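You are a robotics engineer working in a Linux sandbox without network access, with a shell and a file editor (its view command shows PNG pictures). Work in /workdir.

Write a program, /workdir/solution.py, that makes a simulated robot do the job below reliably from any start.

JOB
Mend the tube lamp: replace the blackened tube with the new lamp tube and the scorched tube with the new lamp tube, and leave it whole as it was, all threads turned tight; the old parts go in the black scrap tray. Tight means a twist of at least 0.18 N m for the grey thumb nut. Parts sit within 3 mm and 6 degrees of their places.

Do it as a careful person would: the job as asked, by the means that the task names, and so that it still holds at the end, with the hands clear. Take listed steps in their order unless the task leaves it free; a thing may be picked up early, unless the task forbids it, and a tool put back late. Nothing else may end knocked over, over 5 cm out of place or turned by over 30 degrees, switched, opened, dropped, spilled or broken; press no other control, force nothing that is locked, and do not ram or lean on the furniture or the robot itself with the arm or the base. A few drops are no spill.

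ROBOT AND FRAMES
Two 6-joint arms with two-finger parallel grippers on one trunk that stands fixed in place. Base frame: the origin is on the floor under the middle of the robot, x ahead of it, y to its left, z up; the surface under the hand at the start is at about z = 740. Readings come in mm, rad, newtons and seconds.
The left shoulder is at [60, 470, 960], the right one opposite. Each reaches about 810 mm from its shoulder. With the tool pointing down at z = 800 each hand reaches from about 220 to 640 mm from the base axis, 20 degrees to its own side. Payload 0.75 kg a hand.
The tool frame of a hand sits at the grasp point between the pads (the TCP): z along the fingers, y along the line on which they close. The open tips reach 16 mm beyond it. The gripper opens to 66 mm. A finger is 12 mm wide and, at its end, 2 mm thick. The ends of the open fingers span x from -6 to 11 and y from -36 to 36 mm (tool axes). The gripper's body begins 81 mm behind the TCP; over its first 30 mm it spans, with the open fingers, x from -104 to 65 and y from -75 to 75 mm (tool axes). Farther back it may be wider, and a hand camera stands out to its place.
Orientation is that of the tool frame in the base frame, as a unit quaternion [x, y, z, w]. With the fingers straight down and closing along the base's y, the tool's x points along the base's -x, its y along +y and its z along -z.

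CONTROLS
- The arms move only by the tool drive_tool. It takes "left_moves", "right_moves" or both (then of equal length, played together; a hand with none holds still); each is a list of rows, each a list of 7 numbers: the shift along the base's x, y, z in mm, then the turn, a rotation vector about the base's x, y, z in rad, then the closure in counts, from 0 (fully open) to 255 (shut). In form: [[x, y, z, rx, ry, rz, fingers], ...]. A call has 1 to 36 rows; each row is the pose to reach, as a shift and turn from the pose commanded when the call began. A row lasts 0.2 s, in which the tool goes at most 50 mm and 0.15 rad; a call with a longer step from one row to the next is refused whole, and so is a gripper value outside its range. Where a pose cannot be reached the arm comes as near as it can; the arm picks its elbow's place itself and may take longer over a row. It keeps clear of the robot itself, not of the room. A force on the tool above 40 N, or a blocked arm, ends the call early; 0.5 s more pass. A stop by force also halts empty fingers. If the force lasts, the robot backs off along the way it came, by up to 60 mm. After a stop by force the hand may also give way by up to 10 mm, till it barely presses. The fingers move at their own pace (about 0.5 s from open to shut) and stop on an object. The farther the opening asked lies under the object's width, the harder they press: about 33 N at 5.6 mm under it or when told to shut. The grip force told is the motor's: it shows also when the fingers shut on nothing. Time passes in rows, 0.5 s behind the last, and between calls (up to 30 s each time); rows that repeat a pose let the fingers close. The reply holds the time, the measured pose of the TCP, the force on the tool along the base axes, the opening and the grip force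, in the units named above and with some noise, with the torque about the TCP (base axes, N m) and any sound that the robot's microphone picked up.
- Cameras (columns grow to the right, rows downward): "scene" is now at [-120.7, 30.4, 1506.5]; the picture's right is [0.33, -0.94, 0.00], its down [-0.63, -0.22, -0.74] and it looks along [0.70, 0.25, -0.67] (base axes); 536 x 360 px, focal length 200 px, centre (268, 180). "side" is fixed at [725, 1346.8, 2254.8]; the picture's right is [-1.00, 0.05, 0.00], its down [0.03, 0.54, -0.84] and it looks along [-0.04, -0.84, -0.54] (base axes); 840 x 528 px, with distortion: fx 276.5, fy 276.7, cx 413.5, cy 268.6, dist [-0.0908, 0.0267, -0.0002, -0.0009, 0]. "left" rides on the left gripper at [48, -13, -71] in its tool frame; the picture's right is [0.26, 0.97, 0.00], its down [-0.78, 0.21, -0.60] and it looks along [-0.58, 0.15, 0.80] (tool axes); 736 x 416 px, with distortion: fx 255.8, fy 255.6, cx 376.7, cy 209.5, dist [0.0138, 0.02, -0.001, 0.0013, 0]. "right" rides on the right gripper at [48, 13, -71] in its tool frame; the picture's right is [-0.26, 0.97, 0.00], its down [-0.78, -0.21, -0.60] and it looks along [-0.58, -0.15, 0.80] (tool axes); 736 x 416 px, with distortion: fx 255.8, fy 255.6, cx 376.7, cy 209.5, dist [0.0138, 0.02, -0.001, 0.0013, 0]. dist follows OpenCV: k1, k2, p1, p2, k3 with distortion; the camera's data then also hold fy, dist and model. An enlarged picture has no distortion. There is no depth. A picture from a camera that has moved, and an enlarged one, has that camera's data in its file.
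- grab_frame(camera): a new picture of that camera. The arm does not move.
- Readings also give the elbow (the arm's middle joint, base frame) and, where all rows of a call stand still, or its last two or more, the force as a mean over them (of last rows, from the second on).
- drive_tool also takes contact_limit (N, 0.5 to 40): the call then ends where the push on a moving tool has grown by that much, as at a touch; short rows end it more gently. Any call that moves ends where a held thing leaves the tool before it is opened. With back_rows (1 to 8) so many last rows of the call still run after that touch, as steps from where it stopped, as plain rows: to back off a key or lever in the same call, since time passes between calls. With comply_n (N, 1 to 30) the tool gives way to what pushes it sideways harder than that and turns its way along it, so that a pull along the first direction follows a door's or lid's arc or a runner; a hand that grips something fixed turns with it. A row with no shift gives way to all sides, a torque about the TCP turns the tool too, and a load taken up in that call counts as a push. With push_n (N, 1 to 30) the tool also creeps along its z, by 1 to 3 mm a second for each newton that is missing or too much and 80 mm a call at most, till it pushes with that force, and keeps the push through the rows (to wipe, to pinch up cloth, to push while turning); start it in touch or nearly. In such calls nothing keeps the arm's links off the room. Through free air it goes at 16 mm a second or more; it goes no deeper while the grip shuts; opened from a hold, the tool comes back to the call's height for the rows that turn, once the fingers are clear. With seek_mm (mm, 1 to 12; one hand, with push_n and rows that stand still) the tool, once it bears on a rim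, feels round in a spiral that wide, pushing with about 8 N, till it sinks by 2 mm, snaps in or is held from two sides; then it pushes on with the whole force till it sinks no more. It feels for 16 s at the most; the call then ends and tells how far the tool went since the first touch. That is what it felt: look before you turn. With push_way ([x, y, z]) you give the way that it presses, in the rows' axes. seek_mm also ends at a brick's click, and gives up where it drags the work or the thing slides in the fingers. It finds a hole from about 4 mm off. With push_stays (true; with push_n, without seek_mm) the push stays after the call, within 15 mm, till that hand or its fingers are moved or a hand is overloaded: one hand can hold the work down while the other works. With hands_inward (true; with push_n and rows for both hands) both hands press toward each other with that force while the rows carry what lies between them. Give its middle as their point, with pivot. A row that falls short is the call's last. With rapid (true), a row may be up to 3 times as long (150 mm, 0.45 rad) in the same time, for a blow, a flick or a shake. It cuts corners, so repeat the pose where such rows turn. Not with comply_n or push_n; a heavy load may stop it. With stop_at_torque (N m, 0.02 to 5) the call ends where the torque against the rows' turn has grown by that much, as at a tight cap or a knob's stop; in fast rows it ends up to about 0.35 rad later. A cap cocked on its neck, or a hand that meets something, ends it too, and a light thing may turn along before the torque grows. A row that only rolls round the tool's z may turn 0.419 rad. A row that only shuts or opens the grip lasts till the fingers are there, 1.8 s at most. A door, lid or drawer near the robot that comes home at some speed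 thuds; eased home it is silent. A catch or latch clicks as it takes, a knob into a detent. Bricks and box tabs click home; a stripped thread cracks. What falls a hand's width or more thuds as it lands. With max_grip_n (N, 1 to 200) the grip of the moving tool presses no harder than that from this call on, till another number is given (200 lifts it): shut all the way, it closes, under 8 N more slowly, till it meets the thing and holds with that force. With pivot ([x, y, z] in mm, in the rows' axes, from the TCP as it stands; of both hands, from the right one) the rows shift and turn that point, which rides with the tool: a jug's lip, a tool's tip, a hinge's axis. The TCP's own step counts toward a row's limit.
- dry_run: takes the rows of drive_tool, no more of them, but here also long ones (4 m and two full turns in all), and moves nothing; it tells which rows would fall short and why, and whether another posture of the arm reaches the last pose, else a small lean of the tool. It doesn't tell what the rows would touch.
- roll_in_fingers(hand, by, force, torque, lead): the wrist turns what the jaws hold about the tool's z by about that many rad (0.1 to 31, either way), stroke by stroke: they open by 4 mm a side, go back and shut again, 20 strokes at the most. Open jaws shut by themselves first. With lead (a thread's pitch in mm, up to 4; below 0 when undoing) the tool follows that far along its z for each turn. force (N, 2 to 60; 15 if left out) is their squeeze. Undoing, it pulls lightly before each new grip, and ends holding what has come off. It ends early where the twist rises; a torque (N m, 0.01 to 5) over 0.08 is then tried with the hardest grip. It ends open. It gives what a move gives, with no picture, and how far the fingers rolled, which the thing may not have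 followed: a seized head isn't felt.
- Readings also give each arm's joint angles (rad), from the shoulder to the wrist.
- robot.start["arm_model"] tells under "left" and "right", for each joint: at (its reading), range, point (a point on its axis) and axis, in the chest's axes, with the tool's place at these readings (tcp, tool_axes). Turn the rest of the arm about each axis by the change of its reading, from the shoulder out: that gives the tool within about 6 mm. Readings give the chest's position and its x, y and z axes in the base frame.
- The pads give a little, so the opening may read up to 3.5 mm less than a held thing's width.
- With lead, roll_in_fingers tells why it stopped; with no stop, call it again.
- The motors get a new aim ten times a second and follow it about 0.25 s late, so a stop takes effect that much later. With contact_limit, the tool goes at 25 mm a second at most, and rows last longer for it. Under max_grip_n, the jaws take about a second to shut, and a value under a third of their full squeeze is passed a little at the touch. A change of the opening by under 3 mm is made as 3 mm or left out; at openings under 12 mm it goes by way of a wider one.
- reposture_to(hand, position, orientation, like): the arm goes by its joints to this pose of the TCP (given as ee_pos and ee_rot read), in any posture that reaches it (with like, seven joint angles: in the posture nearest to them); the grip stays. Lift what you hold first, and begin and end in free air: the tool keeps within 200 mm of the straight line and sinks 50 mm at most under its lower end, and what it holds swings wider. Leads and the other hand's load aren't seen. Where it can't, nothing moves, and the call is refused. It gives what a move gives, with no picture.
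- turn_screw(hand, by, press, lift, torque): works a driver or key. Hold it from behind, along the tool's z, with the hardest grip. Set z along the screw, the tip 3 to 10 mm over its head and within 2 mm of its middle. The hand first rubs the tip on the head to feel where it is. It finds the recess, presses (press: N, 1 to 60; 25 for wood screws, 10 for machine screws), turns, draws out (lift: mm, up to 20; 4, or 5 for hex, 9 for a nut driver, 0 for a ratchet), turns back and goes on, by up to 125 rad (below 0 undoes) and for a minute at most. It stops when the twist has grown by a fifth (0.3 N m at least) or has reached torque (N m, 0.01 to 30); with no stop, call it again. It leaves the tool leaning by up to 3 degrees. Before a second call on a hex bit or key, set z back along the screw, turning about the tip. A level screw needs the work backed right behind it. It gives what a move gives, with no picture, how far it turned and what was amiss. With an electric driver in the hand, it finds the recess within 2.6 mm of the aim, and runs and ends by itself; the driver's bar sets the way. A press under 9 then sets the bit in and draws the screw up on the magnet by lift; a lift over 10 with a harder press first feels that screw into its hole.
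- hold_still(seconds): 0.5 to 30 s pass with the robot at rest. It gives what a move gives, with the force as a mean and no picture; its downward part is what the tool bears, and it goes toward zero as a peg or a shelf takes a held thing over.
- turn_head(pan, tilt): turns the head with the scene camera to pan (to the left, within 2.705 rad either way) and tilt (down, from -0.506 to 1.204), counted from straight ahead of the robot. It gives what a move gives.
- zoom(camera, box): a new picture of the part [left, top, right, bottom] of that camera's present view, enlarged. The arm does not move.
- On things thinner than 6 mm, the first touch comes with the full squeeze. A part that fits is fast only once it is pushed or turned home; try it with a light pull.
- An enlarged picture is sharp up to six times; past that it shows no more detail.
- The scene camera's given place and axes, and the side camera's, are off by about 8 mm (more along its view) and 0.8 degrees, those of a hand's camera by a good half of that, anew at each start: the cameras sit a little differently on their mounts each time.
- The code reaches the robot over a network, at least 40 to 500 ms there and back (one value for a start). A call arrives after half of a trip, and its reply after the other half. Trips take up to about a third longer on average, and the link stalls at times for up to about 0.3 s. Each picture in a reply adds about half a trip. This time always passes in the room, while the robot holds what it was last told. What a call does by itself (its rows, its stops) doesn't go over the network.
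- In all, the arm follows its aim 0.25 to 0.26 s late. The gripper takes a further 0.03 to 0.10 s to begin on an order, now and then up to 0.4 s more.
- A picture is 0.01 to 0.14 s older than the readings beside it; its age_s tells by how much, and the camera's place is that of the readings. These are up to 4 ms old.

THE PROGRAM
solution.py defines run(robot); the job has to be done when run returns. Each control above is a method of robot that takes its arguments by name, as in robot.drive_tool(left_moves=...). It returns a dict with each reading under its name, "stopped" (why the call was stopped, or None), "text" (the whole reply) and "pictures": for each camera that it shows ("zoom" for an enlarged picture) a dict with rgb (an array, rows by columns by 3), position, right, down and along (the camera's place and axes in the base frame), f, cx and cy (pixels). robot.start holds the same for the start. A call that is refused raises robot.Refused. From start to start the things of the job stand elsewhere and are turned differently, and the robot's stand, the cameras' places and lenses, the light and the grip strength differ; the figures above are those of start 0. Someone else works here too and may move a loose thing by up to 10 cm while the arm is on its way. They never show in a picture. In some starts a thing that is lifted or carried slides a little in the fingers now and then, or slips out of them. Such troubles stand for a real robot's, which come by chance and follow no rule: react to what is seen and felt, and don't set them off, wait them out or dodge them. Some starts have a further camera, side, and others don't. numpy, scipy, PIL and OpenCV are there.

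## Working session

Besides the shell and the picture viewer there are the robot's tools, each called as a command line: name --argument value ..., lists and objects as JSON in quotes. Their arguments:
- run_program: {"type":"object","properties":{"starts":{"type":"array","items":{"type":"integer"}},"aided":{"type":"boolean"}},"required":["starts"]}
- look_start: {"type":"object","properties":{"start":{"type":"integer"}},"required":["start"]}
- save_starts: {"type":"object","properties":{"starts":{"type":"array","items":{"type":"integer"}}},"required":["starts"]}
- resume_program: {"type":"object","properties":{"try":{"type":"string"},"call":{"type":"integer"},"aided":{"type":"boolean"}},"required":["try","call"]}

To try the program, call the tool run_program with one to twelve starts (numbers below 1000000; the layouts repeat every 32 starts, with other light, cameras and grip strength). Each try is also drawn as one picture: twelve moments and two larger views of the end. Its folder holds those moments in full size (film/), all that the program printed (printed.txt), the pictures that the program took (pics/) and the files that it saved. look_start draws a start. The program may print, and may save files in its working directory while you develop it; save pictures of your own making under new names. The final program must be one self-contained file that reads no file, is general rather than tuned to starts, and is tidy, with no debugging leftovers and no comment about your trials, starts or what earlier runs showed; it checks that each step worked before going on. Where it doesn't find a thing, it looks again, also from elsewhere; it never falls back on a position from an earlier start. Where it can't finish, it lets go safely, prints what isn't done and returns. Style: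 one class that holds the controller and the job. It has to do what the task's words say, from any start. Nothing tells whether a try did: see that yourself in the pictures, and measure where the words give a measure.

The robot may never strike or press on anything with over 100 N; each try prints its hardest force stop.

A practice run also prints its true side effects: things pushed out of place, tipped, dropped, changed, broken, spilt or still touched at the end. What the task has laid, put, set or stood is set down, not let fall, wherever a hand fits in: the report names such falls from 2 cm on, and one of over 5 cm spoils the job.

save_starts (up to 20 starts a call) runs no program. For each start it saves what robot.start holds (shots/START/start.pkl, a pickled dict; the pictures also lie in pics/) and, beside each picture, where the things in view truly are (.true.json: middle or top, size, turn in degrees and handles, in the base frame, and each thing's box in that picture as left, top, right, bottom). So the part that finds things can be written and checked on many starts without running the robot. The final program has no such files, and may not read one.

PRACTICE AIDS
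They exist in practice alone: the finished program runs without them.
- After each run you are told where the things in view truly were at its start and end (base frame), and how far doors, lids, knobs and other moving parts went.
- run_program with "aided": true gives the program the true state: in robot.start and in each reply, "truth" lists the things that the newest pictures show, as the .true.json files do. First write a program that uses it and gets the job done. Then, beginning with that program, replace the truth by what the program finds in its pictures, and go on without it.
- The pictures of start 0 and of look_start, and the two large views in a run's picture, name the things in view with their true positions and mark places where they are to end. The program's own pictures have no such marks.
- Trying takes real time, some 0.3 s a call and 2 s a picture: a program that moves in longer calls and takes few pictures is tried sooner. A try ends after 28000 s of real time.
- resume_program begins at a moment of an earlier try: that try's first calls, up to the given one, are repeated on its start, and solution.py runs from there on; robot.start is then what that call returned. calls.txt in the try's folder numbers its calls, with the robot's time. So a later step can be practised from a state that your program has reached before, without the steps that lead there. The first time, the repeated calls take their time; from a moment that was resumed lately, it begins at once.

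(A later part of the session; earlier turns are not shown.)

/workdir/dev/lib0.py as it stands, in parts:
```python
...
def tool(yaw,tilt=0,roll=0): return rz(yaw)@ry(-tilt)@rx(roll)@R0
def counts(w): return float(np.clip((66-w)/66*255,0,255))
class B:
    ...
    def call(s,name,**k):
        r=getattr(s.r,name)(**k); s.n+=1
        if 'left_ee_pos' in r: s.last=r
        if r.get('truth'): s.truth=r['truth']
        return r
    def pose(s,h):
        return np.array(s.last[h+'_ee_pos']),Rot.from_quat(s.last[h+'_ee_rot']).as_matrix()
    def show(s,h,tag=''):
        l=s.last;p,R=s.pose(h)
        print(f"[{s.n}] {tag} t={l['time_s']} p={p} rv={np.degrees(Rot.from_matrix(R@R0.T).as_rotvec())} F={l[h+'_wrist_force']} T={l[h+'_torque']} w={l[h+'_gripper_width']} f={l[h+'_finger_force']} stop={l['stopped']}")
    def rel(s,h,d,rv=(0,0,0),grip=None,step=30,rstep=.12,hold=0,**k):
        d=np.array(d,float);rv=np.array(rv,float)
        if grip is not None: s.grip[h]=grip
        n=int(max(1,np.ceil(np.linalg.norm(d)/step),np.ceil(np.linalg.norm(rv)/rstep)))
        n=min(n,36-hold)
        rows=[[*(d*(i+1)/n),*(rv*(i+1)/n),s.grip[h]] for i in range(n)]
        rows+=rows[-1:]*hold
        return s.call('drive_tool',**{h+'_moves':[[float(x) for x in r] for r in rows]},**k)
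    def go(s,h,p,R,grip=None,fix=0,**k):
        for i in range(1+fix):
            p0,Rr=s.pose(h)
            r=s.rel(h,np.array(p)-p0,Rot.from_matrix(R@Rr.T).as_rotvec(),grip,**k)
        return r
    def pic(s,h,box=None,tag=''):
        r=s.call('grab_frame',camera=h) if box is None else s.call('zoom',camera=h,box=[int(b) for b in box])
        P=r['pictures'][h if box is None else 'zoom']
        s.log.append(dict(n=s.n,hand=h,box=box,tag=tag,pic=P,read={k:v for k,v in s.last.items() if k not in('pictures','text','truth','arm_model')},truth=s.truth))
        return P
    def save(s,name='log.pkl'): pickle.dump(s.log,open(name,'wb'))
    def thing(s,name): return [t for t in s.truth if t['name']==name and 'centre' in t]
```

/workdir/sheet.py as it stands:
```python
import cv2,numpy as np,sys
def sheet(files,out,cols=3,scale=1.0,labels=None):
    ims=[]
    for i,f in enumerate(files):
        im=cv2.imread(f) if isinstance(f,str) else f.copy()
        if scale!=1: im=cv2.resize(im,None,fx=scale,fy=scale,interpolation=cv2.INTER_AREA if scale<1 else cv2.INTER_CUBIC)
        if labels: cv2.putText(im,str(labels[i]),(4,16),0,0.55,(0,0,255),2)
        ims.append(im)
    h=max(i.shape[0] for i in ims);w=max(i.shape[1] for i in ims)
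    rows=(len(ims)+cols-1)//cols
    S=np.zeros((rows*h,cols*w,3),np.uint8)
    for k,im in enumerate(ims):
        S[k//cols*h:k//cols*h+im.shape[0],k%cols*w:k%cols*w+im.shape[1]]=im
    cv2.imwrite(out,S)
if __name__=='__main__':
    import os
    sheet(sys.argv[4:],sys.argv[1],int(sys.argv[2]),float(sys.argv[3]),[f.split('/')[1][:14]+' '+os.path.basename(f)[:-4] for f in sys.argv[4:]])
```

View /workdir/v/a.png

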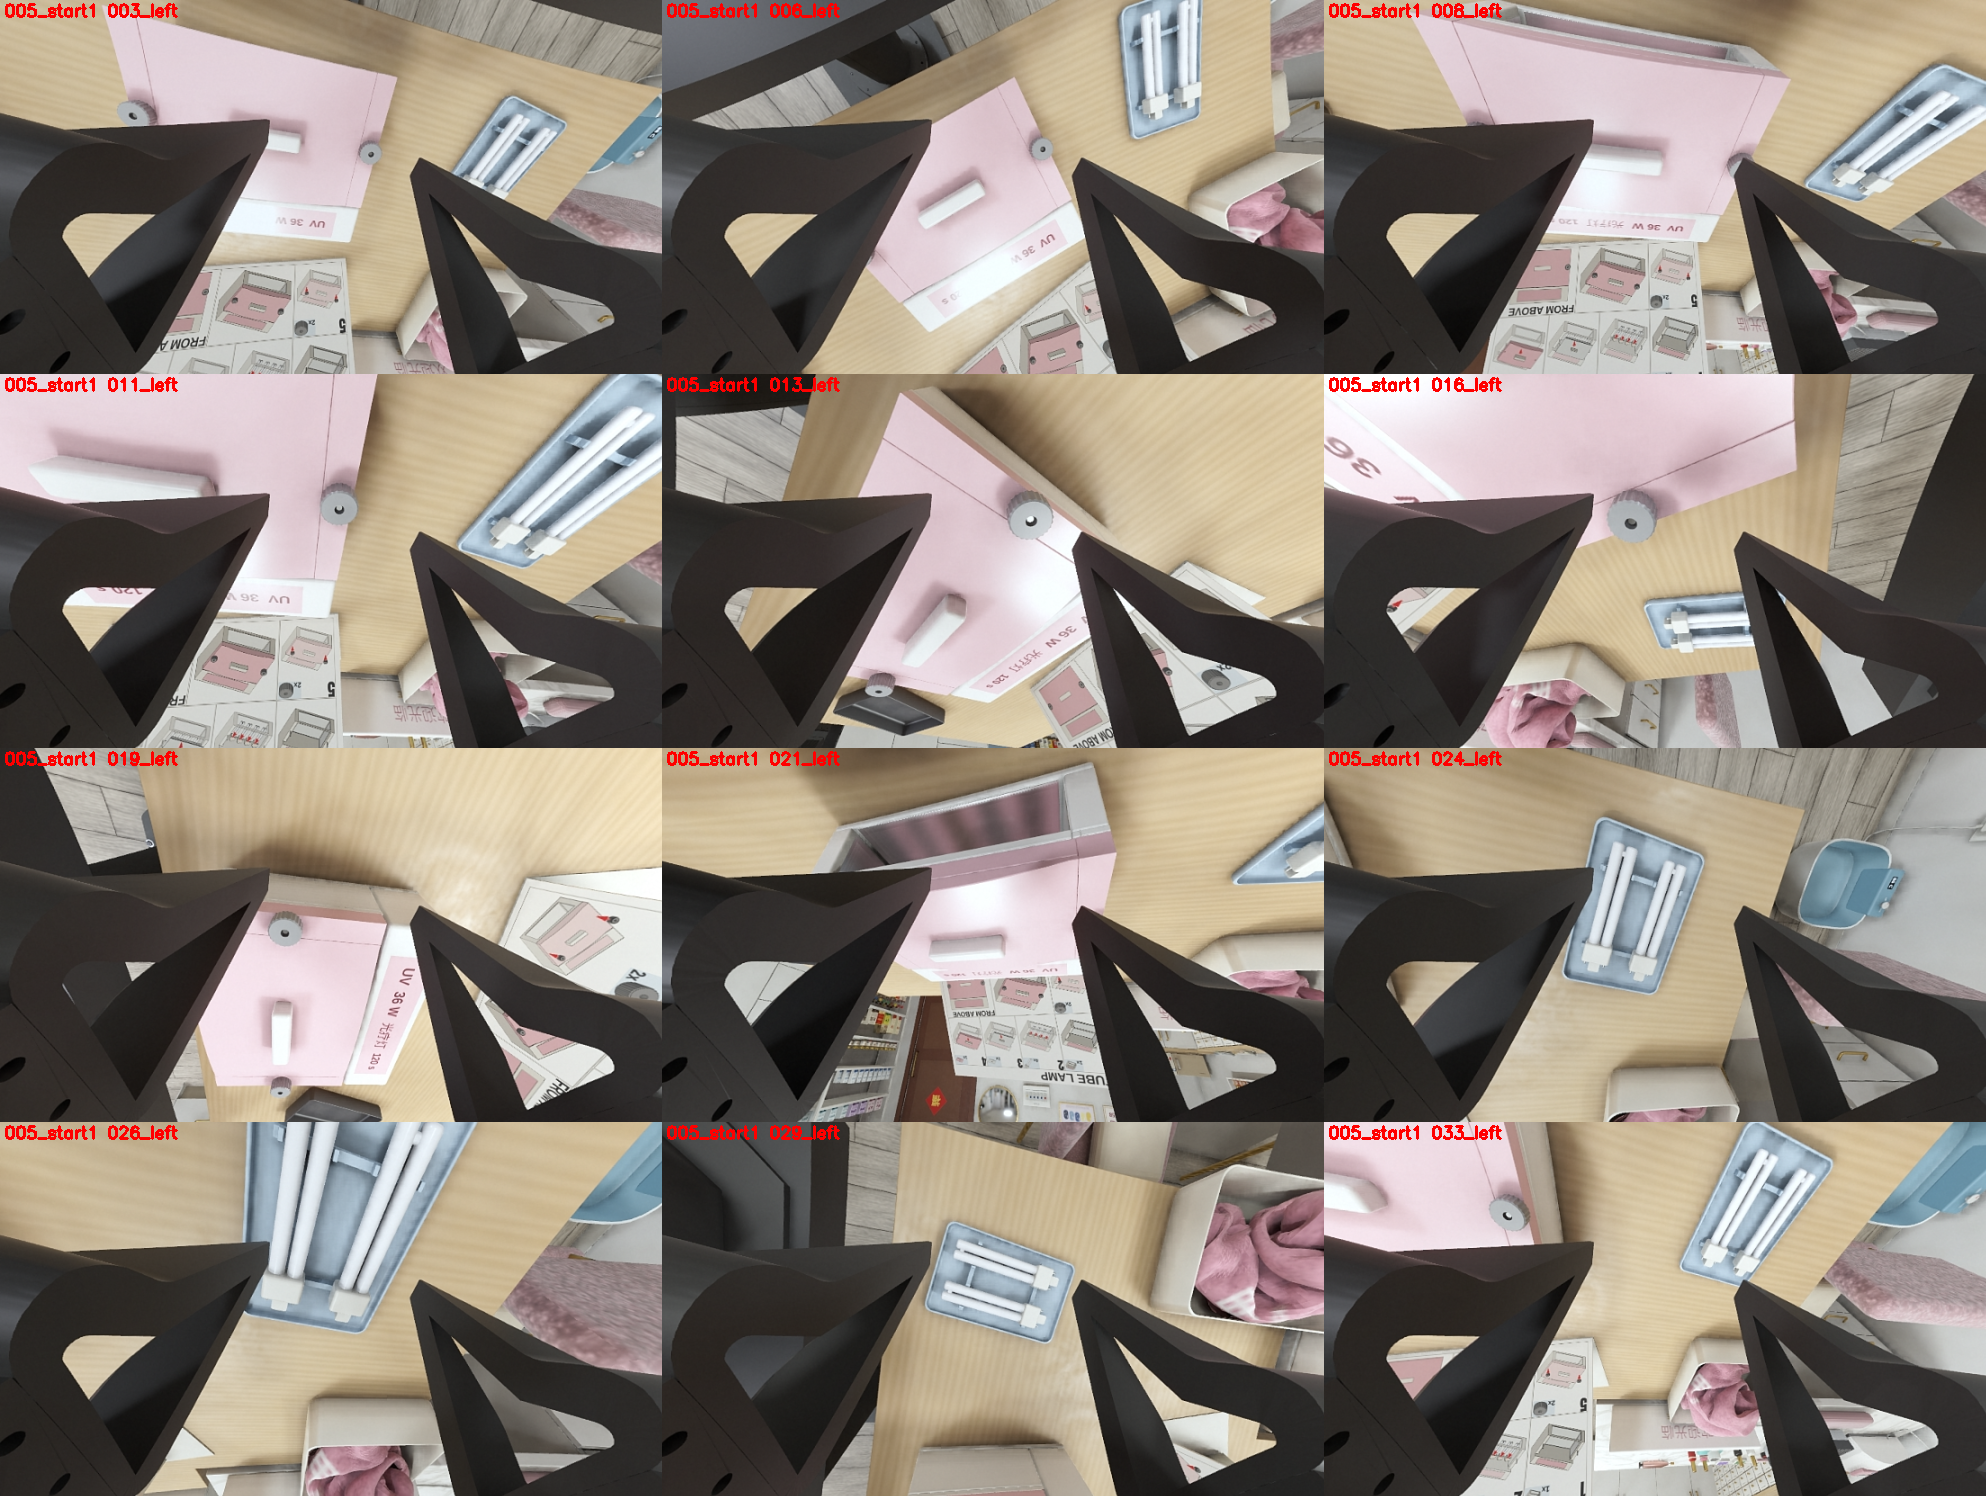

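```bash
cd /workdir; cat > geo.py <<'E'
import numpy as np,cv2,pickle
from scipy.spatial.transform import Rotation as Rot
np.set_printoptions(precision=2,suppress=True,linewidth=160)
def rz(a): return Rot.from_euler('z',a,degrees=True).as_matrix()
def camRt(P):
    R=np.array([P['right'],P['down'],P['along']]).T
    u,_,v=np.linalg.svd(R); return u@v,np.array(P['position'],float)
def Kd(P):
    return np.array([[P['f'],0,P['cx']],[0,P.get('fy',P['f']),P['cy']],[0,0,1]]),np.array(P.get('dist',np.zeros(5)),float)
def proj(P,X,Rt=None):
    R,t=Rt or camRt(P); K,d=Kd(P)
    Xc=(np.asarray(X,float).reshape(-1,3)-t)@R
    return cv2.projectPoints(Xc,np.zeros(3),np.zeros(3),K,d)[0].reshape(-1,2)
def bgr(P): return cv2.cvtColor(P['rgb'],cv2.COLOR_RGB2BGR)
E
cat > t1.py <<'E'
from geo import *; from sheet import sheet
L=pickle.load(open('runs/005_start1/log.pkl','rb'))
c=np.array([379.3,65,0]);R=rz(-87)
ims=[]
for l in L[:8]+L[11:12]:
    P=l['pic'];im=bgr(P)
    X=np.array([[-132,-84,848],[132,-84,848],[132,84,848],[-132,84,848]])@R.T+c
    cv2.polylines(im,[np.int32(proj(P,X))],True,(0,0,255),1)
    for sx in(-122,122):
        a=np.linspace(0,6.28,30);X=np.c_[sx+13*np.cos(a),13*np.sin(a),862+0*a]@R.T+c
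        cv2.polylines(im,[np.int32(proj(P,X))],True,(0,0,255),1)
    T=np.array(l['read']['left_ee_pos']);Rr=Rot.from_quat(l['read']['left_ee_rot']).as_matrix()
    for y in(-33,33):
        X=np.array([[-6,y,16],[6,y,16]])@Rr.T+T
        cv2.polylines(im,[np.int32(proj(P,X))],False,(0,255,0),1)
    ims.append(im)
sheet(ims,'v/a.png',3,0.9)
E
python3 t1.py
```

```text
(no output)
```

View /workdir/v/a.png

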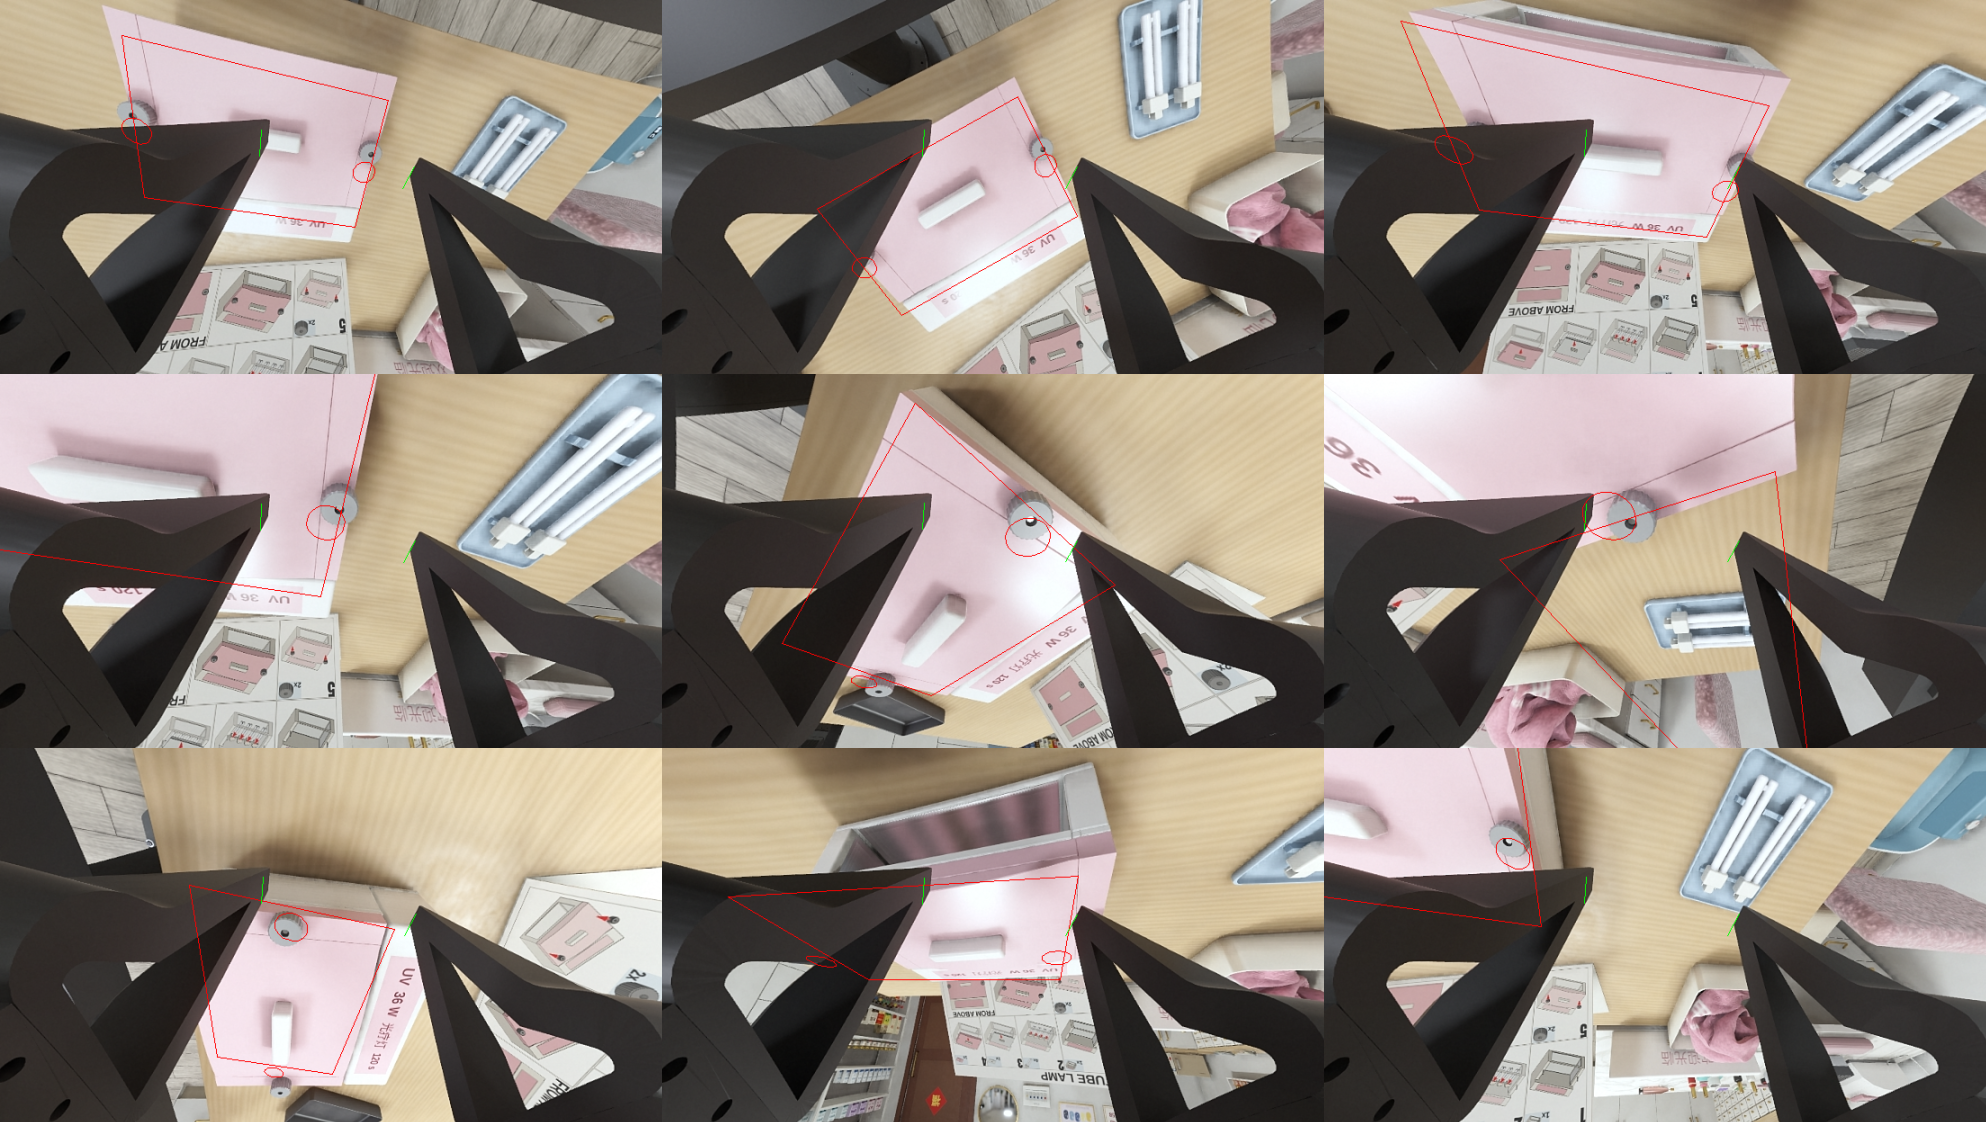

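```bash
cd /workdir; cat >> dev/lib0.py <<'E'
def camRt(P):
    R=np.array([P['right'],P['down'],P['along']]).T
    u,_,v=np.linalg.svd(R); return u@v,np.array(P['position'],float)
def Kd(P):
    return np.array([[P['f'],0,P['cx']],[0,P.get('fy',P['f']),P['cy']],[0,0,1]]),np.array(P.get('dist',np.zeros(5)),float)
def proj(P,X):
    R,t=camRt(P); K,d=Kd(P)
    return cv2.projectPoints((np.asarray(X,float).reshape(-1,3)-t)@R,np.zeros(3),np.zeros(3),K,d)[0].reshape(-1,2)
def hit(P,uv,z):
    R,t=camRt(P); K,d=Kd(P)
    n=cv2.undistortPoints(np.array([[uv]],float),K,d).ravel(); r=R@np.r_[n,1]
    return t+r*(z-t[2])/r[2]
def nutpix(P,X):
    u=proj(P,X)[0]; im=P['rgb'].astype(float); g=im.mean(2)
    m=((im.max(2)-im.min(2))<16)&(g>85)&(g<205)
    m=cv2.morphologyEx(m.astype(np.uint8),cv2.MORPH_OPEN,np.ones((5,5)))
    n,lab,st,ce=cv2.connectedComponentsWithStats(m)
    c=[(np.linalg.norm(ce[i]-u),i) for i in range(1,n) if st[i,4]>400 and st[i,2]<110 and st[i,3]<110]
    i=min(c)[1]; print('nut blob',ce[i],st[i],'pred',u); return ce[i]
E
cat > dev/e2.py <<'E'
def unscrew(b,h,n,yaw):
    b.go(h,n+[0,0,90],tool(yaw),grip=0,hold=1); b.go(h,n+[0,0,45],tool(yaw),fix=1)
    P=b.pic(h); X=hit(P,nutpix(P,n),858); print('nut at',X)
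    b.go(h,X+[0,0,35],tool(yaw),fix=1)
    P=b.pic(h); X=hit(P,nutpix(P,X),858); print('nut at',X)
    b.go(h,X+[0,0,30],tool(yaw),grip=counts(44),fix=1); b.show(h)
    r=b.rel(h,[0,0,-45],contact_limit=6,step=5); b.show(h,'touch'); print(r['text'][:300])
    b.pic(h)
    p,_=b.pose(h); b.go(h,p+[0,0,3],tool(yaw),fix=1); b.show(h); b.pic(h)
    for i in range(4):
        r=b.call('roll_in_fingers',hand=h,by=-12,force=25,lead=-1.0); b.show(h,'roll'); print([l for l in r['text'].split('\n') if not l.startswith(('left','right','chest','head'))],[k for k in r if not k.startswith(('left','right'))])
        b.pic(h)
        if r[h+'_finger_force']>3: break
def run(robot):
    b=B(robot)
    nuts=sorted([np.array(t['centre']) for t in b.thing('grey thumb nut')],key=lambda p:-p[1])
    b.go('right',[300,-450,1050],tool(0))
    try: unscrew(b,'left',nuts[0],-80)
    finally: b.save()
E
cat dev/lib0.py dev/e2.py > solution.py
```

```text
(no output)
```

run_program --starts '[1]' --aided true

```text
start 1: the program ran to its end; ended at 333 s after 23 calls; force stops 0; side effects: none; picture: runs/006_start1/film.png
truly, at the start (base frame, mm): tube lamp middle [412.0, 66.0, 799.0], turned -87.0 degrees; lamp hood middle [379.0, 65.0, 851.0], turned -87.0 degrees; lamp tube middle [381.0, 483.0, 762.0], turned -99.0 degrees; lamp tube middle [372.0, 426.0, 762.0], turned -99.0 degrees; grey thumb nut middle [374.0, 187.0, 855.0], turned -87.0 degrees; grey thumb nut middle [385.0, -57.0, 855.0], turned -87.0 degrees; black scrap tray top [518.0, -381.0, 744.0], turned -114.0 degrees; black scrap tray middle [518.0, -381.0, 755.0], turned -114.0 degrees; blue tube tray middle [380.0, 454.0, 752.0], turned -99.0 degrees
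truly, at the end (base frame, mm): tube lamp middle [411.0, 67.0, 799.0], turned -87.0 degrees; lamp hood middle [378.0, 65.0, 851.0], turned -87.0 degrees; lamp tube middle [381.0, 483.0, 762.0], turned -99.0 degrees; lamp tube middle [372.0, 426.0, 762.0], turned -99.0 degrees; grey thumb nut middle [372.0, 187.0, 860.0], turned 2.0 degrees; grey thumb nut middle [384.0, -57.0, 855.0], turned -87.0 degrees; black scrap tray top [518.0, -381.0, 744.0], turned -114.0 degrees; blue tube tray middle [380.0, 454.0, 752.0], turned -99.0 degrees; black scrap tray middle [518.0, -381.0, 755.0], turned -114.0 degrees; tube lamp leaflet middle [793.0, 56.0, 873.0], turned -78.0 degrees
nut blob [369.08 136.66] [ 341  109   58   57 2556] pred [375.89 151.14]
nut at [367.78 193.23 858.  ]
nut blob [382.42 164.68] [ 354  137   60   57 2634] pred [378.03 166.94]
nut at [369.04 195.01 858.  ]
[10]  t=14.7 p=[368.5 195.7 888.9] rv=[ -0.12  -0.5  -80.34] F=[1.7, -1.1, -1.2] T=[-0.12, -0.15, 0.0] w=43.9 f=0.1 stop=None
[11] touch t=17.3 p=[370.2 194.3 867.5] rv=[ -0.12  -1.49 -80.34] F=[1.0, -0.8, 3.0] T=[-0.08, -0.06, -0.07] w=43.9 f=0.0 stop=stopped in row 8 (left hand): the force on the tool changed by as much as was asked; the commanded pose now lies on the row's line, as far along as the tool got
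time_s: 17.3
left_ee_pos: [370.2, 194.3, 867.5]
left_ee_rot: [0.645, 0.764, -0.001, 0.012]
left_wrist_force: [1.0, -0.8, 3.0]
left_torque: [-0.08, -0.06, -0.07]
left_gripper_width: 43.9
left_finger_force: 0.0
left_joint angles: [0.726, 0.333, 0.0, 1.789, 0.002, 0.997, -0.681]
left_elbow: [175.0, 368
[14]  t=20.0 p=[370.1 194.9 870.1] rv=[  0.    0.5 -80.1] F=[-4.4, 4.5, 0.4] T=[-0.03, -0.08, -0.02] w=43.9 f=0.1 stop=None
[16] roll t=123.0 p=[371.6 191.5 869.6] rv=[  0.67   2.16 111.27] F=[0.8, -0.2, 1.1] T=[0.07, 0.14, 0.0] w=66.0 f=0.1 stop=None
['time_s: 123.0', 'fingers rolled: -10.961', 'strokes: 7'] ['stopped', 'text', 'time_s', 'chest position', 'chest axes', 'head pan, tilt', 'fingers rolled', 'strokes', 'truth', 'pictures']
[18] roll t=189.5 p=[369.8 193.1 870.7] rv=[  1.07   2.82 109.61] F=[-3.1, 1.4, -1.4] T=[-0.09, -0.11, 0.01] w=59.7 f=0.0 stop=None
['time_s: 189.5', 'fingers rolled: -6.301', 'strokes: 5'] ['stopped', 'text', 'time_s', 'chest position', 'chest axes', 'head pan, tilt', 'fingers rolled', 'strokes', 'truth', 'pictures']
[20] roll t=267.9 p=[369.  194.1 868.5] rv=[  3.42   3.42 115.62] F=[-2.1, 1.1, 0.0] T=[-0.06, -0.15, 0.0] w=65.3 f=0.1 stop=None
['time_s: 267.9', 'fingers rolled: -6.301', 'strokes: 4'] ['stopped', 'text', 'time_s', 'chest position', 'chest axes', 'head pan, tilt', 'fingers rolled', 'strokes', 'truth', 'pictures']
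[22] roll t=332.0 p=[369.3 193.3 871.5] rv=[  3.25   3.8  112.97] F=[-2.0, 1.9, -0.6] T=[-0.06, -0.12, 0.01] w=66.0 f=0.0 stop=None
['time_s: 332.0', 'fingers rolled: -9.425', 'strokes: 4'] ['stopped', 'text', 'time_s', 'chest position', 'chest axes', 'head pan, tilt', 'fingers rolled', 'strokes', 'truth', 'pictures']
```

```bash
cd /workdir; cat runs/006_start1/calls.txt | tail -12; python3 sheet.py v/a.png 3 0.8 $(ls runs/006_start1/pics/*left.png | tail -n 6)
```

```text
12 17.7 s grab_frame
13 18.9 s drive_tool
14 20.0 s drive_tool
15 20.3 s grab_frame
16 123.0 s roll_in_fingers
17 123.4 s grab_frame
18 189.5 s roll_in_fingers
19 189.8 s grab_frame
20 267.9 s roll_in_fingers
21 268.3 s grab_frame
22 332.0 s roll_in_fingers
23 332.4 s grab_frame
```

View /workdir/v/a.png

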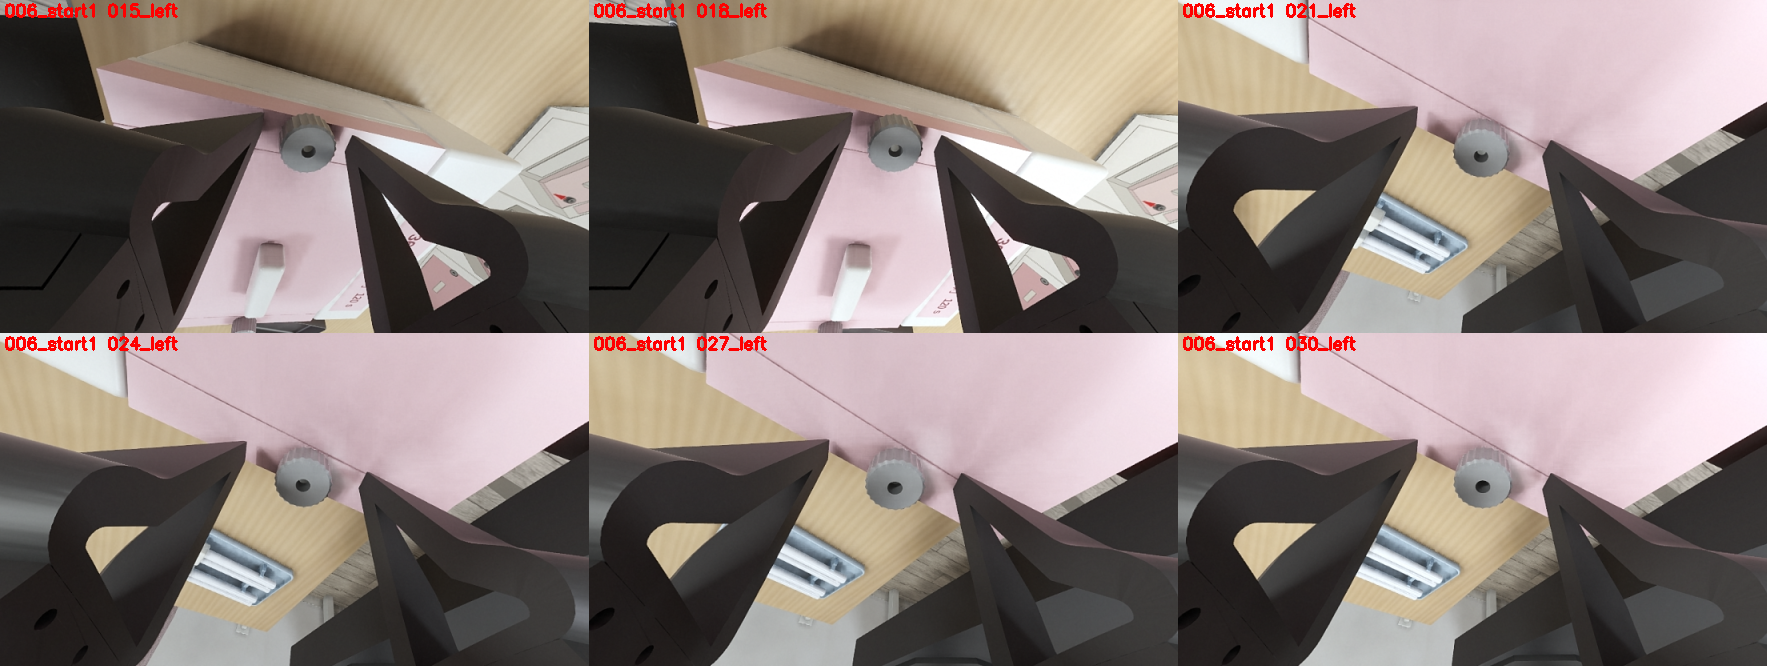

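```bash
cd /workdir; cat > dev/e3.py <<'E'
def allow(b,h): return b.last[h+" joints allow a turn about the tool's z of"]
def roll(b,h,a,grip=None,dz=0,**k):
    p,R=b.pose(h)
    return b.rel(h,[0,0,dz],R[:,2]*a,grip=grip,rstep=.3,**k)
def spin(b,h,a,grip=None,dz=0,**k):
    return b.rel(h,[0,0,dz],[0,0,a],grip=grip,rstep=.145,**k)
def run(robot):
    b=B(robot); h='left'
    print(allow(b,h),b.last['left_joint angles'])
    p0=np.array([370,194,875.])
    b.go(h,p0,tool(113),grip=counts(40),fix=1)
    try:
        for i in range(9):
            spin(b,h,-5.2,counts(40)); b.show(h,'back'); print(allow(b,h))
            b.go(h,p0+[0,0,i*.8],tool(113-298)); 
            b.rel(h,[0,0,0],grip=255,hold=3,max_grip_n=20); b.show(h,'grip')
            spin(b,h,5.2,dz=.83); b.show(h,'turned')
            b.rel(h,[0,0,8],step=2); b.show(h,'pull'); b.pic(h)
            print([(t['centre'],t['yaw'],t['tilt']) for t in b.thing('grey thumb nut')])
            if b.thing('grey thumb nut')[0]['centre'][2]>868: break
            b.rel(h,[0,0,-8],step=4)
            b.rel(h,[0,0,0],grip=counts(40),hold=1)
    finally: b.save()
E
cat dev/lib0.py dev/e3.py > solution.py
```

```text
(no output)
```

resume_program --try "runs/006_start1" --call 22 --aided true

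```text
start 1: the program crashed; ended at 332 s after 0 calls; force stops 0; side effects: none; picture: runs/007_start1/film.png
truly, at the start (base frame, mm): tube lamp middle [412.0, 66.0, 799.0], turned -87.0 degrees; lamp hood middle [379.0, 65.0, 851.0], turned -87.0 degrees; lamp tube middle [381.0, 483.0, 762.0], turned -99.0 degrees; lamp tube middle [372.0, 426.0, 762.0], turned -99.0 degrees; grey thumb nut middle [374.0, 187.0, 855.0], turned -87.0 degrees; grey thumb nut middle [385.0, -57.0, 855.0], turned -87.0 degrees; black scrap tray top [518.0, -381.0, 744.0], turned -114.0 degrees; black scrap tray middle [518.0, -381.0, 755.0], turned -114.0 degrees; blue tube tray middle [380.0, 454.0, 752.0], turned -99.0 degrees
truly, at the end (base frame, mm): tube lamp middle [411.0, 67.0, 799.0], turned -87.0 degrees; lamp hood middle [378.0, 65.0, 851.0], turned -87.0 degrees; lamp tube middle [381.0, 483.0, 762.0], turned -99.0 degrees; lamp tube middle [372.0, 426.0, 762.0], turned -99.0 degrees; grey thumb nut middle [372.0, 187.0, 860.0], turned 2.0 degrees; grey thumb nut middle [384.0, -57.0, 855.0], turned -87.0 degrees; black scrap tray top [518.0, -381.0, 744.0], turned -114.0 degrees; blue tube tray middle [380.0, 454.0, 752.0], turned -99.0 degrees; black scrap tray middle [518.0, -381.0, 755.0], turned -114.0 degrees; tube lamp leaflet middle [793.0, 56.0, 873.0], turned -78.0 degrees
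Traceback (most recent call last):
  File "solution.py", line 70, in run
    print(allow(b,h),b.last['left_joint angles'])
          ~~~~~^^^^^
  File "solution.py", line 62, in allow
    def allow(b,h): return b.last[h+" joints allow a turn about the tool's z of"]
                           ~~~~~~^^^^^^^^^^^^^^^^^^^^^^^^^^^^^^^^^^^^^^^^^^^^^^^^
KeyError: "left joints allow a turn about the tool's z of"
```

```bash
cd /workdir; sed -i "s/^def allow(b,h): .*/def allow(b,h): return b.last.get(h+\" joints allow a turn about the tool's z of\")/" dev/e3.py; cat dev/lib0.py dev/e3.py > solution.py
```

```text
(no output)
```

resume_program --try "runs/006_start1" --call 22 --aided true

```text
start 1: the program ran to its end; ended at 560 s after 74 calls; force stops 0; side effects: none; picture: runs/008_start1/film.png
truly, at the start (base frame, mm): tube lamp middle [412.0, 66.0, 799.0], turned -87.0 degrees; lamp hood middle [379.0, 65.0, 851.0], turned -87.0 degrees; lamp tube middle [381.0, 483.0, 762.0], turned -99.0 degrees; lamp tube middle [372.0, 426.0, 762.0], turned -99.0 degrees; grey thumb nut middle [374.0, 187.0, 855.0], turned -87.0 degrees; grey thumb nut middle [385.0, -57.0, 855.0], turned -87.0 degrees; black scrap tray top [518.0, -381.0, 744.0], turned -114.0 degrees; black scrap tray middle [518.0, -381.0, 755.0], turned -114.0 degrees; blue tube tray middle [380.0, 454.0, 752.0], turned -99.0 degrees
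truly, at the end (base frame, mm): tube lamp middle [410.0, 68.0, 799.0], turned -87.0 degrees; lamp hood middle [377.0, 66.0, 851.0], turned -87.0 degrees; lamp tube middle [381.0, 483.0, 762.0], turned -99.0 degrees; lamp tube middle [372.0, 426.0, 762.0], turned -99.0 degrees; grey thumb nut middle [430.0, 363.0, 747.0], turned 61.0 degrees; grey thumb nut middle [384.0, -56.0, 855.0], turned -87.0 degrees; black scrap tray top [518.0, -381.0, 744.0], turned -114.0 degrees; blue tube tray middle [380.0, 454.0, 752.0], turned -99.0 degrees; black scrap tray middle [518.0, -381.0, 755.0], turned -114.0 degrees; tube lamp leaflet middle [793.0, 56.0, 873.0], turned -78.0 degrees
4] w=0.0 f=9.0 stop=None
[39] pull t=455.5 p=[368.  196.1 884.5] rv=[  1.89   1.62 112.57] F=[1.0, -0.9, -4.0] T=[-0.14, -0.13, 0.04] w=0.0 f=8.3 stop=None
[([384.0, -56.0, 855.0], -87.0, 0)]
[43] back t=467.0 p=[369.6 194.1 879.8] rv=[  0.35  -0.18 175.07] F=[5.2, -3.5, -1.2] T=[0.03, 0.08, 0.03] w=39.9 f=0.1 stop=None
[0.524, -5.585]
[45] grip t=471.0 p=[369.7 194.8 879.5] rv=[  0.    0.  174.5] F=[0.7, -0.5, -2.2] T=[-0.09, -0.15, 0.0] w=0.0 f=17.3 stop=None
[46] turned t=479.1 p=[371.  193.8 879.7] rv=[  1.35   2.03 112.51] F=[6.7, -5.3, -1.2] T=[0.02, 0.15, 0.01] w=0.0 f=17.9 stop=None
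[47] pull t=480.8 p=[369.2 195.4 884.8] rv=[  1.76   1.89 112.57] F=[1.0, -0.9, -4.6] T=[-0.17, -0.11, 0.03] w=0.0 f=17.0 stop=None
[([384.0, -56.0, 855.0], -87.0, 0)]
[51] back t=492.4 p=[370.5 194.  879.7] rv=[ -0.35   0.   174.96] F=[5.5, -5.4, -2.0] T=[-0.04, 0.05, 0.07] w=39.9 f=0.2 stop=None
[0.524, -5.585]
[53] grip t=496.3 p=[369.4 194.9 879.9] rv=[  0.53   0.   174.96] F=[1.5, -1.7, -2.5] T=[-0.05, -0.15, -0.04] w=0.0 f=18.6 stop=None
[54] turned t=504.4 p=[370.5 194.4 881. ] rv=[  1.62   1.76 112.42] F=[6.5, -4.9, -2.2] T=[0.02, 0.14, 0.02] w=0.0 f=18.4 stop=None
[55] pull t=506.0 p=[369.4 195.9 885.7] rv=[  1.76   1.62 112.51] F=[2.3, -2.0, -3.0] T=[-0.14, -0.04, 0.07] w=0.0 f=18.4 stop=None
[([384.0, -56.0, 855.0], -87.0, 0)]
[59] back t=517.4 p=[369.9 193.4 880.4] rv=[  0.    -0.18 174.84] F=[3.1, -3.1, -1.7] T=[-0.09, -0.14, -0.03] w=39.9 f=0.0 stop=None
[0.524, -5.585]
[61] grip t=521.4 p=[370.5 195.  880.9] rv=[  0.17   0.17 174.73] F=[4.6, -4.1, -1.9] T=[-0.02, 0.09, 0.04] w=0.0 f=15.4 stop=None
[62] turned t=529.5 p=[369.5 194.1 881.6] rv=[  1.76   1.76 112.41] F=[5.7, -5.3, -1.4] T=[0.04, 0.17, 0.04] w=0.0 f=15.6 stop=None
[63] pull t=531.2 p=[367.6 195.9 885.4] rv=[  2.17   1.76 112.51] F=[1.6, -1.0, -3.4] T=[-0.14, -0.1, 0.04] w=0.0 f=15.1 stop=None
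[([384.0, -56.0, 855.0], -87.0, 0)]
[67] back t=542.5 p=[369.7 195.  881.8] rv=[  0.18   0.53 175.07] F=[5.7, -4.2, -1.1] T=[0.1, 0.11, -0.04] w=39.9 f=0.1 stop=None
[0.524, -5.585]
[69] grip t=546.7 p=[370.1 195.8 881.8] rv=[ -0.18  -0.18 174.96] F=[1.0, -0.9, -2.4] T=[-0.15, -0.08, -0.01] w=0.0 f=8.0 stop=None
[70] turned t=555.0 p=[370.6 194.1 882.2] rv=[  1.22   1.49 112.83] F=[6.6, -4.8, -1.1] T=[0.04, 0.13, 0.0] w=0.0 f=8.3 stop=None
[71] pull t=556.7 p=[369.  195.6 886.3] rv=[  1.9    1.35 112.83] F=[-0.7, 0.7, -3.7] T=[-0.15, -0.06, 0.06] w=0.0 f=7.9 stop=None
[([384.0, -56.0, 855.0], -87.0, 0)]
```

```bash
cd /workdir; cut -c1-200 runs/008_start1/printed.txt | head -70
```

```text
None [0.7, 0.363, 0.0, 1.726, 0.07, 1.094, 2.639]
[3] back t=342.4 p=[370.9 193.7 874.7] rv=[  0.    -3.33 175.27] F=[5.3, -5.7, -1.3] T=[0.19, 0.08, -0.04] w=39.9 f=0.0 stop=None
[0.524, -5.411]
[5] grip t=345.7 p=[369.2 194.  875.3] rv=[ -0.35  -0.18 174.84] F=[5.6, -4.4, 0.0] T=[0.15, 0.06, -0.03] w=24.8 f=18.1 stop=None
[6] turned t=353.9 p=[367.  192.6 878. ] rv=[  1.35   2.03 112.42] F=[1.2, -2.0, 2.4] T=[-0.02, 0.1, 0.02] w=24.4 f=17.9 stop=None
[7] pull t=355.6 p=[366.5 193.1 879.9] rv=[  1.49   1.76 112.42] F=[0.8, -1.2, -4.3] T=[-0.13, -0.12, -0.01] w=24.4 f=18.5 stop=None
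[([369.0, 188.0, 863.0], -58.0, 2), ([384.0, -56.0, 855.0], -86.0, 0)]
[11] back t=366.9 p=[369.1 193.9 876.5] rv=[ -0.17   0.   174.61] F=[7.2, -5.4, -1.1] T=[0.15, 0.1, -0.03] w=39.6 f=0.1 stop=None
[0.524, -5.411]
[13] grip t=370.4 p=[369.6 194.1 876.5] rv=[ -0.18   0.   174.84] F=[1.2, -0.5, -0.2] T=[-0.08, -0.1, -0.03] w=24.8 f=18.3 stop=None
[14] turned t=378.5 p=[367.9 190.9 877.3] rv=[  0.95   2.16 112.26] F=[3.9, -5.5, 0.1] T=[0.08, 0.12, 0.0] w=24.4 f=17.9 stop=None
[15] pull t=380.1 p=[367.1 191.1 880.9] rv=[  1.22   2.16 112.41] F=[1.6, -3.7, -6.0] T=[-0.15, -0.2, -0.02] w=24.4 f=17.4 stop=None
[([369.0, 188.0, 865.0], -119.0, 4), ([384.0, -56.0, 855.0], -87.0, 0)]
[19] back t=391.5 p=[369.6 192.9 875.8] rv=[ -0.53  -0.18 175.07] F=[5.9, -6.4, -1.4] T=[0.11, 0.05, 0.0] w=40.3 f=0.1 stop=None
[0.524, -5.411]
[21] grip t=395.5 p=[369.3 195.3 876.6] rv=[  0.7    0.   174.95] F=[-0.3, -1.0, -3.0] T=[-0.08, -0.14, -0.04] w=0.0 f=9.1 stop=None
[22] turned t=403.5 p=[371.2 195.1 877.6] rv=[  1.63   1.63 112.83] F=[6.5, -4.5, -0.8] T=[0.04, 0.14, 0.04] w=0.0 f=9.5 stop=None
[23] pull t=405.2 p=[369.2 196.9 882.2] rv=[  1.9    1.63 112.99] F=[1.7, -1.7, -3.3] T=[-0.17, -0.09, 0.05] w=0.0 f=9.3 stop=None
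[([384.0, -56.0, 855.0], -87.0, 0)]
[27] back t=416.5 p=[369.8 194.6 877. ] rv=[  0.53   0.18 175.3 ] F=[4.9, -4.4, -1.8] T=[0.05, -0.01, 0.01] w=39.9 f=0.1 stop=None
[0.524, -5.585]
[29] grip t=420.5 p=[370.1 195.1 877.5] rv=[  0.    -0.35 174.84] F=[0.5, -0.2, -2.3] T=[-0.09, -0.12, -0.02] w=0.0 f=10.1 stop=None
[30] turned t=428.6 p=[370.8 194.4 879.2] rv=[  1.22   2.03 112.42] F=[5.9, -5.0, -1.6] T=[0.03, 0.15, 0.02] w=0.0 f=8.9 stop=None
[31] pull t=430.3 p=[369.  196.3 882.9] rv=[  1.76   1.9  112.67] F=[0.3, -0.6, -4.1] T=[-0.15, -0.09, 0.07] w=0.0 f=9.0 stop=None
[([384.0, -56.0, 855.0], -87.0, 0)]
[35] back t=441.7 p=[370.8 194.2 877.9] rv=[ -0.35   0.   174.96] F=[6.4, -6.1, -1.9] T=[0.12, 0.09, -0.01] w=39.9 f=0.0 stop=None
[0.524, -5.585]
[37] grip t=445.7 p=[369.7 194.8 878.3] rv=[  0.35  -0.17 174.73] F=[5.3, -4.1, -0.8] T=[0.13, 0.07, -0.02] w=0.0 f=8.4 stop=None
[38] turned t=453.7 p=[370.  194.4 879.7] rv=[  1.49   1.62 112.42] F=[6.2, -5.5, -0.5] T=[0.06, 0.15, 0.04] w=0.0 f=9.0 stop=None
[39] pull t=455.5 p=[368.  196.1 884.5] rv=[  1.89   1.62 112.57] F=[1.0, -0.9, -4.0] T=[-0.14, -0.13, 0.04] w=0.0 f=8.3 stop=None
[([384.0, -56.0, 855.0], -87.0, 0)]
[43] back t=467.0 p=[369.6 194.1 879.8] rv=[  0.35  -0.18 175.07] F=[5.2, -3.5, -1.2] T=[0.03, 0.08, 0.03] w=39.9 f=0.1 stop=None
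[0.524, -5.585]
[45] grip t=471.0 p=[369.7 194.8 879.5] rv=[  0.    0.  174.5] F=[0.7, -0.5, -2.2] T=[-0.09, -0.15, 0.0] w=0.0 f=17.3 stop=None
[46] turned t=479.1 p=[371.  193.8 879.7] rv=[  1.35   2.03 112.51] F=[6.7, -5.3, -1.2] T=[0.02, 0.15, 0.01] w=0.0 f=17.9 stop=None
[47] pull t=480.8 p=[369.2 195.4 884.8] rv=[  1.76   1.89 112.57] F=[1.0, -0.9, -4.6] T=[-0.17, -0.11, 0.03] w=0.0 f=17.0 stop=None
[([384.0, -56.0, 855.0], -87.0, 0)]
[51] back t=492.4 p=[370.5 194.  879.7] rv=[ -0.35   0.   174.96] F=[5.5, -5.4, -2.0] T=[-0.04, 0.05, 0.07] w=39.9 f=0.2 stop=None
[0.524, -5.585]
[53] grip t=496.3 p=[369.4 194.9 879.9] rv=[  0.53   0.   174.96] F=[1.5, -1.7, -2.5] T=[-0.05, -0.15, -0.04] w=0.0 f=18.6 stop=None
[54] turned t=504.4 p=[370.5 194.4 881. ] rv=[  1.62   1.76 112.42] F=[6.5, -4.9, -2.2] T=[0.02, 0.14, 0.02] w=0.0 f=18.4 stop=None
[55] pull t=506.0 p=[369.4 195.9 885.7] rv=[  1.76   1.62 112.51] F=[2.3, -2.0, -3.0] T=[-0.14, -0.04, 0.07] w=0.0 f=18.4 stop=None
[([384.0, -56.0, 855.0], -87.0, 0)]
[59] back t=517.4 p=[369.9 193.4 880.4] rv=[  0.    -0.18 174.84] F=[3.1, -3.1, -1.7] T=[-0.09, -0.14, -0.03] w=39.9 f=0.0 stop=None
[0.524, -5.585]
[61] grip t=521.4 p=[370.5 195.  880.9] rv=[  0.17   0.17 174.73] F=[4.6, -4.1, -1.9] T=[-0.02, 0.09, 0.04] w=0.0 f=15.4 stop=None
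[62] turned t=529.5 p=[369.5 194.1 881.6] rv=[  1.76   1.76 112.41] F=[5.7, -5.3, -1.4] T=[0.04, 0.17, 0.04] w=0.0 f=15.6 stop=None
[63] pull t=531.2 p=[367.6 195.9 885.4] rv=[  2.17   1.76 112.51] F=[1.6, -1.0, -3.4] T=[-0.14, -0.1, 0.04] w=0.0 f=15.1 stop=None
[([384.0, -56.0, 855.0], -87.0, 0)]
[67] back t=542.5 p=[369.7 195.  881.8] rv=[  0.18   0.53 175.07] F=[5.7, -4.2, -1.1] T=[0.1, 0.11, -0.04] w=39.9 f=0.1 stop=None
[0.524, -5.585]
[69] grip t=546.7 p=[370.1 195.8 881.8] rv=[ -0.18  -0.18 174.96] F=[1.0, -0.9, -2.4] T=[-0.15, -0.08, -0.01] w=0.0 f=8.0 stop=None
[70] turned t=555.0 p=[370.6 194.1 882.2] rv=[  1.22   1.49 112.83] F=[6.6, -4.8, -1.1] T=[0.04, 0.13, 0.0] w=0.0 f=8.3 stop=None
[71] pull t=556.7 p=[369.  195.6 886.3] rv=[  1.9    1.35 112.83] F=[-0.7, 0.7, -3.7] T=[-0.15, -0.06, 0.06] w=0.0 f=7.9 stop=None
[([384.0, -56.0, 855.0], -87.0, 0)]
```

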